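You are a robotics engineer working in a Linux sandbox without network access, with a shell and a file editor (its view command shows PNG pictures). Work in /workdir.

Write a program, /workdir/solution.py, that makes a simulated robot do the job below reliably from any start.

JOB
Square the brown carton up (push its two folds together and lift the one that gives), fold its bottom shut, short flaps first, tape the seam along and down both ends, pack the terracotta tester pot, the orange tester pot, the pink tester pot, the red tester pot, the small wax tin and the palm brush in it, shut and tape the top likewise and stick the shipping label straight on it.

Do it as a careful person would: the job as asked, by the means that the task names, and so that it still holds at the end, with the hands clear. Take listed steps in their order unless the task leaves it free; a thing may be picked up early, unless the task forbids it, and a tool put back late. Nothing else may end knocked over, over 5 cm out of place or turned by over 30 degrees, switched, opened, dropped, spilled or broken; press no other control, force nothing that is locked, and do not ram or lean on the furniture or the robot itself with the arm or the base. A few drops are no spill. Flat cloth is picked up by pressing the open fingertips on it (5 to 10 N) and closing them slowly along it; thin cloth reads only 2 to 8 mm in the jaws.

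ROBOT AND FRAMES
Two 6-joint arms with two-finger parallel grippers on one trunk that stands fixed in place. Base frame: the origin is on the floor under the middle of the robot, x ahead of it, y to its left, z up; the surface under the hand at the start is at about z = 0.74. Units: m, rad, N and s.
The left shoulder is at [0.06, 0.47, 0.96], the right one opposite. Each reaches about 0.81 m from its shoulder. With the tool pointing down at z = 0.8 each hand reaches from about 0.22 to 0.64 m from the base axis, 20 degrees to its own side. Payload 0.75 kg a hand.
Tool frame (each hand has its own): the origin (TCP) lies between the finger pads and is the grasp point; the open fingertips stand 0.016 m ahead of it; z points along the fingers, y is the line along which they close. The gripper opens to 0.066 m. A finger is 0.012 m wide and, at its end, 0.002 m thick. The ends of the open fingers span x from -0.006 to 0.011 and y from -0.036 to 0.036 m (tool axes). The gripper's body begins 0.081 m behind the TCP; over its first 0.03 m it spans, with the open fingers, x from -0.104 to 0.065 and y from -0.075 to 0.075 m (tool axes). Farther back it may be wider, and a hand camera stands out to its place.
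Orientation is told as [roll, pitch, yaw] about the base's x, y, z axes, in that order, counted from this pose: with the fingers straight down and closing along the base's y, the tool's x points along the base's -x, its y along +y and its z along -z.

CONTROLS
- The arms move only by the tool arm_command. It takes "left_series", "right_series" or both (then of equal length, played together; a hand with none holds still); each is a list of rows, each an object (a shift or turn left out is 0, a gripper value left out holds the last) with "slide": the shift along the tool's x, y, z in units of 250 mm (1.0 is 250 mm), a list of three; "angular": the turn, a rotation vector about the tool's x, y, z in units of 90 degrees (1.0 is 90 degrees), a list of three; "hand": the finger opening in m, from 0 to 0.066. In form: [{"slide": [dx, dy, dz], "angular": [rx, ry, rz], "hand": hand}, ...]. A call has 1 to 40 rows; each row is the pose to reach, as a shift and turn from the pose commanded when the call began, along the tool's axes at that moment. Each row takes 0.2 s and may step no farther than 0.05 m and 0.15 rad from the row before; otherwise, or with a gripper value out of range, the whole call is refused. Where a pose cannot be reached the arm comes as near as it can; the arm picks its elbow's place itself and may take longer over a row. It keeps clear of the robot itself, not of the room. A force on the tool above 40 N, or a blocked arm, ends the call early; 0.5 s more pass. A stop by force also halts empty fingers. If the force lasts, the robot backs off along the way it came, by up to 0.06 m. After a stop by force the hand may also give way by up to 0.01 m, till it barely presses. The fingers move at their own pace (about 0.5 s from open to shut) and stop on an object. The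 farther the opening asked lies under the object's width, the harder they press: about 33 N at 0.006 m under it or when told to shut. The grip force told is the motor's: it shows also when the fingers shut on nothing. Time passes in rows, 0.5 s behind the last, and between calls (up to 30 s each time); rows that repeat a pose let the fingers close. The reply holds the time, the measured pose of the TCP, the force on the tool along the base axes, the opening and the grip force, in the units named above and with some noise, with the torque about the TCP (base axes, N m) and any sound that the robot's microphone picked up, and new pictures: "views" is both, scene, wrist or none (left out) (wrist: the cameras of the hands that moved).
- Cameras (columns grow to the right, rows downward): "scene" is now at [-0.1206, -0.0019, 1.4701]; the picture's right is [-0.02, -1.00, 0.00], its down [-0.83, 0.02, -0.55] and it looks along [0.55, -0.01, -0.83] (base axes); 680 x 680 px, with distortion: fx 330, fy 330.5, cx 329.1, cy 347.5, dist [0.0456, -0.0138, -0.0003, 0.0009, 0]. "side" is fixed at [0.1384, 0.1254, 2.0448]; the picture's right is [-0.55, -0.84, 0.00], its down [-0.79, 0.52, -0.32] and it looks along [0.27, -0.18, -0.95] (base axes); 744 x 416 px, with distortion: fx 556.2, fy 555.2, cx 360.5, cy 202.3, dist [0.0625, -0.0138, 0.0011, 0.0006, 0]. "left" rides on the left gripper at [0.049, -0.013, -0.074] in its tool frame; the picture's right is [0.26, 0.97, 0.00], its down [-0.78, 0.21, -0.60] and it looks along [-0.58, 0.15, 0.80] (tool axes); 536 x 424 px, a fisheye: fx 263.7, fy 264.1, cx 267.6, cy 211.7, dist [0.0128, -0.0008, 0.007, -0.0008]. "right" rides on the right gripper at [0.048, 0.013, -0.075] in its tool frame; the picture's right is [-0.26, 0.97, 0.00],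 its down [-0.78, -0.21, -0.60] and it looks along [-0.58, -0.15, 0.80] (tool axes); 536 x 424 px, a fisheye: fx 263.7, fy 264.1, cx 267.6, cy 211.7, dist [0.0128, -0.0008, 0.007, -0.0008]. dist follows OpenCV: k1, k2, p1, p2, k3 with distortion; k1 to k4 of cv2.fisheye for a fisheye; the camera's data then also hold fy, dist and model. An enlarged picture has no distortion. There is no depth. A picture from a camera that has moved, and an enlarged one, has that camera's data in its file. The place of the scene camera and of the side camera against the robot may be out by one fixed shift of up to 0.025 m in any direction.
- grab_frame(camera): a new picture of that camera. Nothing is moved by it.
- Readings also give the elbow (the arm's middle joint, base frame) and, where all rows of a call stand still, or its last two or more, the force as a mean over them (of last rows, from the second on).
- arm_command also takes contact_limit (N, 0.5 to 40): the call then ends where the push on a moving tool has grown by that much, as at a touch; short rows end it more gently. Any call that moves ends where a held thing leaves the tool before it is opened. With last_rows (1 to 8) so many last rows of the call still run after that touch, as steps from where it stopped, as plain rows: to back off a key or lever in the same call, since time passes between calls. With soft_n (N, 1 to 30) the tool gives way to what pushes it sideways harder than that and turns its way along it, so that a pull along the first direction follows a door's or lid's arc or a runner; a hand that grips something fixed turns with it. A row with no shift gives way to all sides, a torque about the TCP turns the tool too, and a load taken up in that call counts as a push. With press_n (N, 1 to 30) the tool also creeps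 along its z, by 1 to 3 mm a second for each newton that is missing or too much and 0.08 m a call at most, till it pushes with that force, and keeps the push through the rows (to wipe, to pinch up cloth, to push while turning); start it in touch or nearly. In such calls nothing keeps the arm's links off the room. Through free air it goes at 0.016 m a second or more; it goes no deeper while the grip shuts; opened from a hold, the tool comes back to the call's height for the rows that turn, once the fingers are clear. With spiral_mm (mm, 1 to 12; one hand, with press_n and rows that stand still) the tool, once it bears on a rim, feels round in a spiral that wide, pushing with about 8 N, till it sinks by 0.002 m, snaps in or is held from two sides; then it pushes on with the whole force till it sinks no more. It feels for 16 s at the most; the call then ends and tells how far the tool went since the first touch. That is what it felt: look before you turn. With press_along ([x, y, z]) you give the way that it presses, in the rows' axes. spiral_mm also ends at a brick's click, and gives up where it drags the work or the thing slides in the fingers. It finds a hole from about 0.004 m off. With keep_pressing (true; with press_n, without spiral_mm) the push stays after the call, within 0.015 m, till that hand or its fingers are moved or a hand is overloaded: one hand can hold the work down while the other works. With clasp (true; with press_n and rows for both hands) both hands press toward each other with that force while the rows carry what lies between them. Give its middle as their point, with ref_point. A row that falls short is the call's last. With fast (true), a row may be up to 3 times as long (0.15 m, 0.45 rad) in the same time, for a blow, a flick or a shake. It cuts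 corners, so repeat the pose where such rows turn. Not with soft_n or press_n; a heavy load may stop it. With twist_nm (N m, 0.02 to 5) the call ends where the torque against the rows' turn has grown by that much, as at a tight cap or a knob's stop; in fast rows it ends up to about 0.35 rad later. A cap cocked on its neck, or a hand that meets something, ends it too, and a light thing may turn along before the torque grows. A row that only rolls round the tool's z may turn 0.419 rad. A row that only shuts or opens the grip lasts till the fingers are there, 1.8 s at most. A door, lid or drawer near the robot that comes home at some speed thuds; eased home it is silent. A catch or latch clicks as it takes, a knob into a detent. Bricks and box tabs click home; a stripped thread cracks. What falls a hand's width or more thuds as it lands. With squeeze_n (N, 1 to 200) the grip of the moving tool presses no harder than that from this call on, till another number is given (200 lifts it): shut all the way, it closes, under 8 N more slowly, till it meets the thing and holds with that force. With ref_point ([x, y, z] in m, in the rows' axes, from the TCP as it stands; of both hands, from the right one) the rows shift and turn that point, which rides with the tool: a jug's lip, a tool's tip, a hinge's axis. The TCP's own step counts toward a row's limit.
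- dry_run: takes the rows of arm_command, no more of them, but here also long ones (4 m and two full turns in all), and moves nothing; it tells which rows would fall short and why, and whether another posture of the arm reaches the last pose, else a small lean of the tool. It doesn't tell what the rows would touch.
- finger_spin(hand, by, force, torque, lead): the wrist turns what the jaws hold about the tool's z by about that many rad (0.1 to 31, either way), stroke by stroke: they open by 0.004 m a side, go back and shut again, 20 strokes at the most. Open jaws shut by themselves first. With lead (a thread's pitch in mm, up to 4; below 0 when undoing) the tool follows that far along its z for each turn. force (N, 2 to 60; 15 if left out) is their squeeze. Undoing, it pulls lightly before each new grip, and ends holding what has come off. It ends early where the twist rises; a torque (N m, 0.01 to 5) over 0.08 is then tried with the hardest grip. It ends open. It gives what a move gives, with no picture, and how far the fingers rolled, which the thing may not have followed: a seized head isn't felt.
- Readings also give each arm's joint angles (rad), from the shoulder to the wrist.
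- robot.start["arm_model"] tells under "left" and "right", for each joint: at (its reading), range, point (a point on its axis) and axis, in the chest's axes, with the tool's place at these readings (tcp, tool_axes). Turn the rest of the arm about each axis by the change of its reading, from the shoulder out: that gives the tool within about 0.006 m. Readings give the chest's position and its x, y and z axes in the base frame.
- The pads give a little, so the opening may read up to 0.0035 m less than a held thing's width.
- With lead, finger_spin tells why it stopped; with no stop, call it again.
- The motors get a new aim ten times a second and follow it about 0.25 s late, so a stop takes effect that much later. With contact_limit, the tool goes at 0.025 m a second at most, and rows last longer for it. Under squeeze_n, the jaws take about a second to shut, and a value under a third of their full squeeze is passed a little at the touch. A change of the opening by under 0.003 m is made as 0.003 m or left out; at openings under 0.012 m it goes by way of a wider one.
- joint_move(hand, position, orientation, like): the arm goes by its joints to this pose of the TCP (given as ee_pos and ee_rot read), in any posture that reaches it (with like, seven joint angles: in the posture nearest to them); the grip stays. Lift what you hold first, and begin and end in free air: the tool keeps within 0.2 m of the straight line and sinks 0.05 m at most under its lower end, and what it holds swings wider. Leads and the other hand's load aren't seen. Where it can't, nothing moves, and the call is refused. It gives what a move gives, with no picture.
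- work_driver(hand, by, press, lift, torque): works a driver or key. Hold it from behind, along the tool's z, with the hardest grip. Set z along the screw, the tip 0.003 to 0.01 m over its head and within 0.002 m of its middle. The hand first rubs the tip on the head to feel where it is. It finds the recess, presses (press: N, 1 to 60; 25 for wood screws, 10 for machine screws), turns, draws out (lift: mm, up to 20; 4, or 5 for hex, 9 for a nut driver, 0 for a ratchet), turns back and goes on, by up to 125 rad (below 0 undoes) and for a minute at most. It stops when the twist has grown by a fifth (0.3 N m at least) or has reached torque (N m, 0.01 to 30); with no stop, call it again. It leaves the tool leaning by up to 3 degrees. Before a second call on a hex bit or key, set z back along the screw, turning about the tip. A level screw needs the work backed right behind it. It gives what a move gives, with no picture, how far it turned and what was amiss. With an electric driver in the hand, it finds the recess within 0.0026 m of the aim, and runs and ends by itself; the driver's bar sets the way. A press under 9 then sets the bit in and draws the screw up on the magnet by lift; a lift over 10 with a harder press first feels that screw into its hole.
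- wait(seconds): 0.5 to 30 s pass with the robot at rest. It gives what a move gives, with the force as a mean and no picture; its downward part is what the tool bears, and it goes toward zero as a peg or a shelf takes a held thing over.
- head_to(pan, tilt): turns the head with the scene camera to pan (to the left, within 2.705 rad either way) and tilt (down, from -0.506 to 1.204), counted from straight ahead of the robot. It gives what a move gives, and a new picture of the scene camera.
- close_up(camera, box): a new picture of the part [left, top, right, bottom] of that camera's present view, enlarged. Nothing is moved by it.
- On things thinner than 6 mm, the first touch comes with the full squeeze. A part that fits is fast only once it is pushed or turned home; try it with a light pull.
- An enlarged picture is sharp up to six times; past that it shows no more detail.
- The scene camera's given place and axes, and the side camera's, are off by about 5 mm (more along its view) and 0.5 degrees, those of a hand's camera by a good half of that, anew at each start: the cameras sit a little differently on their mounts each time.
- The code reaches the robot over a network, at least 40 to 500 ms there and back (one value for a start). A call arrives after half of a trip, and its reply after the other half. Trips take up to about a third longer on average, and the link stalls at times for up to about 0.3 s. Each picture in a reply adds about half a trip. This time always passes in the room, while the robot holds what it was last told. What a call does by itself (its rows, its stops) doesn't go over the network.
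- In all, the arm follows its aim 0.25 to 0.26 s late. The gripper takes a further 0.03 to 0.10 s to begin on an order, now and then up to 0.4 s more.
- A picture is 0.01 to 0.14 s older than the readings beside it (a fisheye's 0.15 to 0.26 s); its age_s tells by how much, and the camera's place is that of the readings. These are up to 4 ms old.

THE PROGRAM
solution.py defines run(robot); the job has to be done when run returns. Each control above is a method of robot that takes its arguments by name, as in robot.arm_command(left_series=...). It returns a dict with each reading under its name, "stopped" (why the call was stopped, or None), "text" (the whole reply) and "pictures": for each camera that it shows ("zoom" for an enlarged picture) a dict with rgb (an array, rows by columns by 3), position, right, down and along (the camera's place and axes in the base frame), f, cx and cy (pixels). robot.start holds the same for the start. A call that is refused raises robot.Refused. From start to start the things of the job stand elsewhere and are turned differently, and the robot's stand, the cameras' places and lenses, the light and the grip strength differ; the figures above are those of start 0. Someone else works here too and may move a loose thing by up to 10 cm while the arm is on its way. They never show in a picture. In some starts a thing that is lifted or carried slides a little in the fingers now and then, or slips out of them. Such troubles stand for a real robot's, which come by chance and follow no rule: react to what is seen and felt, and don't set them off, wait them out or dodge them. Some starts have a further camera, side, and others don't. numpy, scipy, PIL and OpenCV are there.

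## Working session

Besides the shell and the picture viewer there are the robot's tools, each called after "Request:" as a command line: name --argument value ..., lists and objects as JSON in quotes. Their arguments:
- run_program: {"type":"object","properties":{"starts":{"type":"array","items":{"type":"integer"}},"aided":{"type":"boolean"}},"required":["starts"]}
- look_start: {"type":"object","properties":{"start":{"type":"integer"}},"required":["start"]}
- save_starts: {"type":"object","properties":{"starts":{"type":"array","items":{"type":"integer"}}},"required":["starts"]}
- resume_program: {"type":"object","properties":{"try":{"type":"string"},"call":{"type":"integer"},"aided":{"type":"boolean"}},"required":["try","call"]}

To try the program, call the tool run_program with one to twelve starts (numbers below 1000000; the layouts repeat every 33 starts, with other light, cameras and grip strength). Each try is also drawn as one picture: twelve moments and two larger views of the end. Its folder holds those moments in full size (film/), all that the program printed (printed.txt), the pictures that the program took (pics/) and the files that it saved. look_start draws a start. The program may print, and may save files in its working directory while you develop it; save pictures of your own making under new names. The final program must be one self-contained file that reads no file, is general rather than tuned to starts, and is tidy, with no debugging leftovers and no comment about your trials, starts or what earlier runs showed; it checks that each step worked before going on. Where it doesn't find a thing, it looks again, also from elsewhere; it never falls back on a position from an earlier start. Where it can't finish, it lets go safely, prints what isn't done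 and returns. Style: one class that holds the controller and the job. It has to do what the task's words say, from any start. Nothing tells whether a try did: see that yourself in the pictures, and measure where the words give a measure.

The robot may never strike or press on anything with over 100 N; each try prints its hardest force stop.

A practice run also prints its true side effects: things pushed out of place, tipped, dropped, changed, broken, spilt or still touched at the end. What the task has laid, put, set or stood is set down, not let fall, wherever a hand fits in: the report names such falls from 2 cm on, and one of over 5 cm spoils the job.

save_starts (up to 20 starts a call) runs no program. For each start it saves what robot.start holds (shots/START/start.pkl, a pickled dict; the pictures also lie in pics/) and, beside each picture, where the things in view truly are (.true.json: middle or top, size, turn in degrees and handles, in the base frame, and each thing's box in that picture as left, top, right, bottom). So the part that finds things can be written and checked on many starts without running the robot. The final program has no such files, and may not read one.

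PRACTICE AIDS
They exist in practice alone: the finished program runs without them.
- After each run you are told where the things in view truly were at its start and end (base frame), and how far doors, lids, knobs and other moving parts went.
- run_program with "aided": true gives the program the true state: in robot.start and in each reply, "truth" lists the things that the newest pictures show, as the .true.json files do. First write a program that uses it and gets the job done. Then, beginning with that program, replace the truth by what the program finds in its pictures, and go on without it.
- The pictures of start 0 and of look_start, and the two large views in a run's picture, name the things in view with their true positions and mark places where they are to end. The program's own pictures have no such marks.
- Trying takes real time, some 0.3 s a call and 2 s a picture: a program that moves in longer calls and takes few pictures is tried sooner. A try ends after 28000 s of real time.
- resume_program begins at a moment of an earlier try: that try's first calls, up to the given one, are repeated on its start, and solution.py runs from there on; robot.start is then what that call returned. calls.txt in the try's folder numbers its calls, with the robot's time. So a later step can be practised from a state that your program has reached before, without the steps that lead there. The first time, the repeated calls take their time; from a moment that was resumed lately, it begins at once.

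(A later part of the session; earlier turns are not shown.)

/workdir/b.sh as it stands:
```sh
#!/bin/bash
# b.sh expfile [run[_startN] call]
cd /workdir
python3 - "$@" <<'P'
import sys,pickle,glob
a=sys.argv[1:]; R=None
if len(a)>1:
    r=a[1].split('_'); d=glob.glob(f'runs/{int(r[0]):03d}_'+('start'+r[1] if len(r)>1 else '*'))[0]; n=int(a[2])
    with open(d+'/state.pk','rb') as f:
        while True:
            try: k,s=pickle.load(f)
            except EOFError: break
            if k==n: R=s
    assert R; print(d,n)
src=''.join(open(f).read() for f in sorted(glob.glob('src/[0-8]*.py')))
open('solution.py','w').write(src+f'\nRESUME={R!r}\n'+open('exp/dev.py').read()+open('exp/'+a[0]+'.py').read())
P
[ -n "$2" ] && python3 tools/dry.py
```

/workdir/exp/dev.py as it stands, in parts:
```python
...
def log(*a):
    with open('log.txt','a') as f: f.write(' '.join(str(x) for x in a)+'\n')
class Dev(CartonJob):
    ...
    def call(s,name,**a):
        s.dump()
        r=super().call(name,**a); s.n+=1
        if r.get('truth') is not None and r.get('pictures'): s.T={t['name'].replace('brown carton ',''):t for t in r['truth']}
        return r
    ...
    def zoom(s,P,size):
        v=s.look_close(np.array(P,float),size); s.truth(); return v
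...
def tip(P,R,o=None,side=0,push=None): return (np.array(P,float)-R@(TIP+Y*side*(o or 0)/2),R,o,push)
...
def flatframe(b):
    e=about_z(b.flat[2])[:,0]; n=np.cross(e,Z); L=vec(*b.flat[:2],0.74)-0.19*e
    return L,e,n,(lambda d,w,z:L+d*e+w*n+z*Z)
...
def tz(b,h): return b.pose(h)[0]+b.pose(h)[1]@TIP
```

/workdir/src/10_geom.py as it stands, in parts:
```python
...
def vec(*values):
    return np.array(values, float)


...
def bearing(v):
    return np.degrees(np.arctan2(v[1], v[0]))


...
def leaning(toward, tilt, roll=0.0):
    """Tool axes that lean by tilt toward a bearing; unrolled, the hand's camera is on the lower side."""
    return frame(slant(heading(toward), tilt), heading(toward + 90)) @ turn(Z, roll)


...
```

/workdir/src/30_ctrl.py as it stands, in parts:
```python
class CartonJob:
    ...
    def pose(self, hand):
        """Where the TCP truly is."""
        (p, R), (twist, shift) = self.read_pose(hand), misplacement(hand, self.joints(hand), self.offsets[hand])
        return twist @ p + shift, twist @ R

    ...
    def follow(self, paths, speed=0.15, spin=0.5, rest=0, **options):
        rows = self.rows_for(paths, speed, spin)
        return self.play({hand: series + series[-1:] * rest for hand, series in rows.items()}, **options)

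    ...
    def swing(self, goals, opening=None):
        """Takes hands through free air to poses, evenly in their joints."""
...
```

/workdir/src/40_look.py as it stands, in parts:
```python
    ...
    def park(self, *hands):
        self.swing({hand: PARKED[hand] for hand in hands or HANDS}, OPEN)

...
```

```bash
cd /workdir; cat > exp/e22.py <<'E'
def script(b):
    C=vec(.38,-.05,.82); w=0; o=0.03
    L,e,n,at=flatframe(b)
    RL=leaning(bearing(e),20); RR=lambda t=25:leaning(bearing(-e),t,90)
    side=-1 if RR()[2,1]>0 else 1
    tr=lambda P,t=25,push=None:tip(P,RR(t),o,side,push)
    low=lambda:tz(b,'right')+b.pose('right')[1][:,1]*side*o/2
    b.swing({'right':tr(at(.392,w,.1))[:2]},o)
    b.follow({'left':[tip(at(-.012,w,.02),RL),tip(at(-.010,w,.003),RL)],'right':[tr(at(.39,w,.02)),tr(at(.388,w,.004))]},speed=0.08)
    b.follow({'left':[tip(at(-.010,w,.001),RL,push=-3*Z)],'right':[tr(at(.388,w,.001),push=-3*Z)]},speed=0.03)
    zl,zr=tz(b,'left')[2]-.74,low()[2]-.74; log(zl,zr); zr+=0.009
    b.follow({'left':[tip(at(-.010,w,zl),RL,push=0),tip(at(-.004,w,zl),RL)],'right':[tr(at(.388,w,zr),push=0),tr(at(.381,w,zr))]},speed=0.03)
    arc=lambda a,over,down=0,t=25,push=None:tr(at(.22-over+.16*np.cos(np.radians(a)),w,.16*np.sin(np.radians(a))-.0056+zr-down),t,push)
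    b.follow({'left':[tip(at(.004,w,zl),RL)],'right':[arc(2,.042)]},speed=0.04); log(low())
    d0=np.linalg.norm(tz(b,'left')-low())
    b.follow({'right':[arc(9,.042),arc(16,.03),arc(24,.018)]},speed=0.03); log(d0-np.linalg.norm(tz(b,'left')-low()))
    b.follow({'left':[tip(at(-.002,w,zl),leaning(bearing(e),t)) for t in (24,28,32,35,35)],'right':[arc(a,.006,dn) for a,dn in ((35,0),(45,0),(55,.002),(68,.006),(78,.009))]},speed=0.05); b.zoom(C,0.6)
    b.follow({'right':[arc(78,.008,.009,push=-7*Z)]}); b.zoom(C,0.6)
    b.follow({'left':[tip(at(-.03,w,.02),leaning(bearing(e),25)),tip(at(-.15,w,.14),leaning(bearing(e),0))]}); b.zoom(C,0.6)
    b.park('left')
    for A in ((85,90,100),(110,120,130),(140,147)):
        b.follow({'right':[arc(a,-.003,.009,25-(a-78)*.1,-Z*max(1,7-(a-85)*.15)) for a in A]},speed=0.05); b.zoom(C,0.6)
    b.call('wait',seconds=30)
    b.follow({'right':[arc(a,-.003,.007,25-(a-78)*.1,0) for a in (135,120,105,90)]+[arc(85,-.03,-.04)]},speed=0.05); b.zoom(C,0.6)
E
./b.sh e22 29 40
```

```text
runs/029_start22 40
DRY t=69 ok
```

```bash
cd /workdir && ls && cat exp/e22.py && cat b.sh l.sh
```

```text
b.sh
exp
l.sh
pics
runs
shots
solution.py
src
start0
tmp
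tools
def script(b):
    C=vec(.38,-.05,.82); w=0; o=0.03
    L,e,n,at=flatframe(b)
    RL=leaning(bearing(e),20); RR=lambda t=25:leaning(bearing(-e),t,90)
    side=-1 if RR()[2,1]>0 else 1
    tr=lambda P,t=25,push=None:tip(P,RR(t),o,side,push)
    low=lambda:tz(b,'right')+b.pose('right')[1][:,1]*side*o/2
    b.swing({'right':tr(at(.392,w,.1))[:2]},o)
    b.follow({'left':[tip(at(-.012,w,.02),RL),tip(at(-.010,w,.003),RL)],'right':[tr(at(.39,w,.02)),tr(at(.388,w,.004))]},speed=0.08)
    b.follow({'left':[tip(at(-.010,w,.001),RL,push=-3*Z)],'right':[tr(at(.388,w,.001),push=-3*Z)]},speed=0.03)
    zl,zr=tz(b,'left')[2]-.74,low()[2]-.74; log(zl,zr); zr+=0.009
    b.follow({'left':[tip(at(-.010,w,zl),RL,push=0),tip(at(-.004,w,zl),RL)],'right':[tr(at(.388,w,zr),push=0),tr(at(.381,w,zr))]},speed=0.03)
    arc=lambda a,over,down=0,t=25,push=None:tr(at(.22-over+.16*np.cos(np.radians(a)),w,.16*np.sin(np.radians(a))-.0056+zr-down),t,push)
    b.follow({'left':[tip(at(.004,w,zl),RL)],'right':[arc(2,.042)]},speed=0.04); log(low())
    d0=np.linalg.norm(tz(b,'left')-low())
    b.follow({'right':[arc(9,.042),arc(16,.03),arc(24,.018)]},speed=0.03); log(d0-np.linalg.norm(tz(b,'left')-low()))
    b.follow({'left':[tip(at(-.002,w,zl),leaning(bearing(e),t)) for t in (24,28,32,35,35)],'right':[arc(a,.006,dn) for a,dn in ((35,0),(45,0),(55,.002),(68,.006),(78,.009))]},speed=0.05); b.zoom(C,0.6)
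    b.follow({'right':[arc(78,.008,.009,push=-7*Z)]}); b.zoom(C,0.6)
    b.follow({'left':[tip(at(-.03,w,.02),leaning(bearing(e),25)),tip(at(-.15,w,.14),leaning(bearing(e),0))]}); b.zoom(C,0.6)
    b.park('left')
    for A in ((85,90,100),(110,120,130),(140,147)):
        b.follow({'right':[arc(a,-.003,.009,25-(a-78)*.1,-Z*max(1,7-(a-85)*.15)) for a in A]},speed=0.05); b.zoom(C,0.6)
    b.call('wait',seconds=30)
    b.follow({'right':[arc(a,-.003,.007,25-(a-78)*.1,0) for a in (135,120,105,90)]+[arc(85,-.03,-.04)]},speed=0.05); b.zoom(C,0.6)
#!/bin/bash
# b.sh expfile [run[_startN] call]
cd /workdir
python3 - "$@" <<'P'
import sys,pickle,glob
a=sys.argv[1:]; R=None
if len(a)>1:
    r=a[1].split('_'); d=glob.glob(f'runs/{int(r[0]):03d}_'+('start'+r[1] if len(r)>1 else '*'))[0]; n=int(a[2])
    with open(d+'/state.pk','rb') as f:
        while True:
            try: k,s=pickle.load(f)
            except EOFError: break
            if k==n: R=s
    assert R; print(d,n)
src=''.join(open(f).read() for f in sorted(glob.glob('src/[0-8]*.py')))
open('solution.py','w').write(src+f'\nRESUME={R!r}\n'+open('exp/dev.py').read()+open('exp/'+a[0]+'.py').read())
P
[ -n "$2" ] && python3 tools/dry.py
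#!/bin/bash
# l.sh [width] [tail]: logs of the newest run
cd /workdir; n=$(ls runs | tail -1 | cut -c1-3)
for d in runs/${n}_*; do echo "== $d"; cut -c1-${1:-190} $d/log.txt | tail -${2:-200}; done
```

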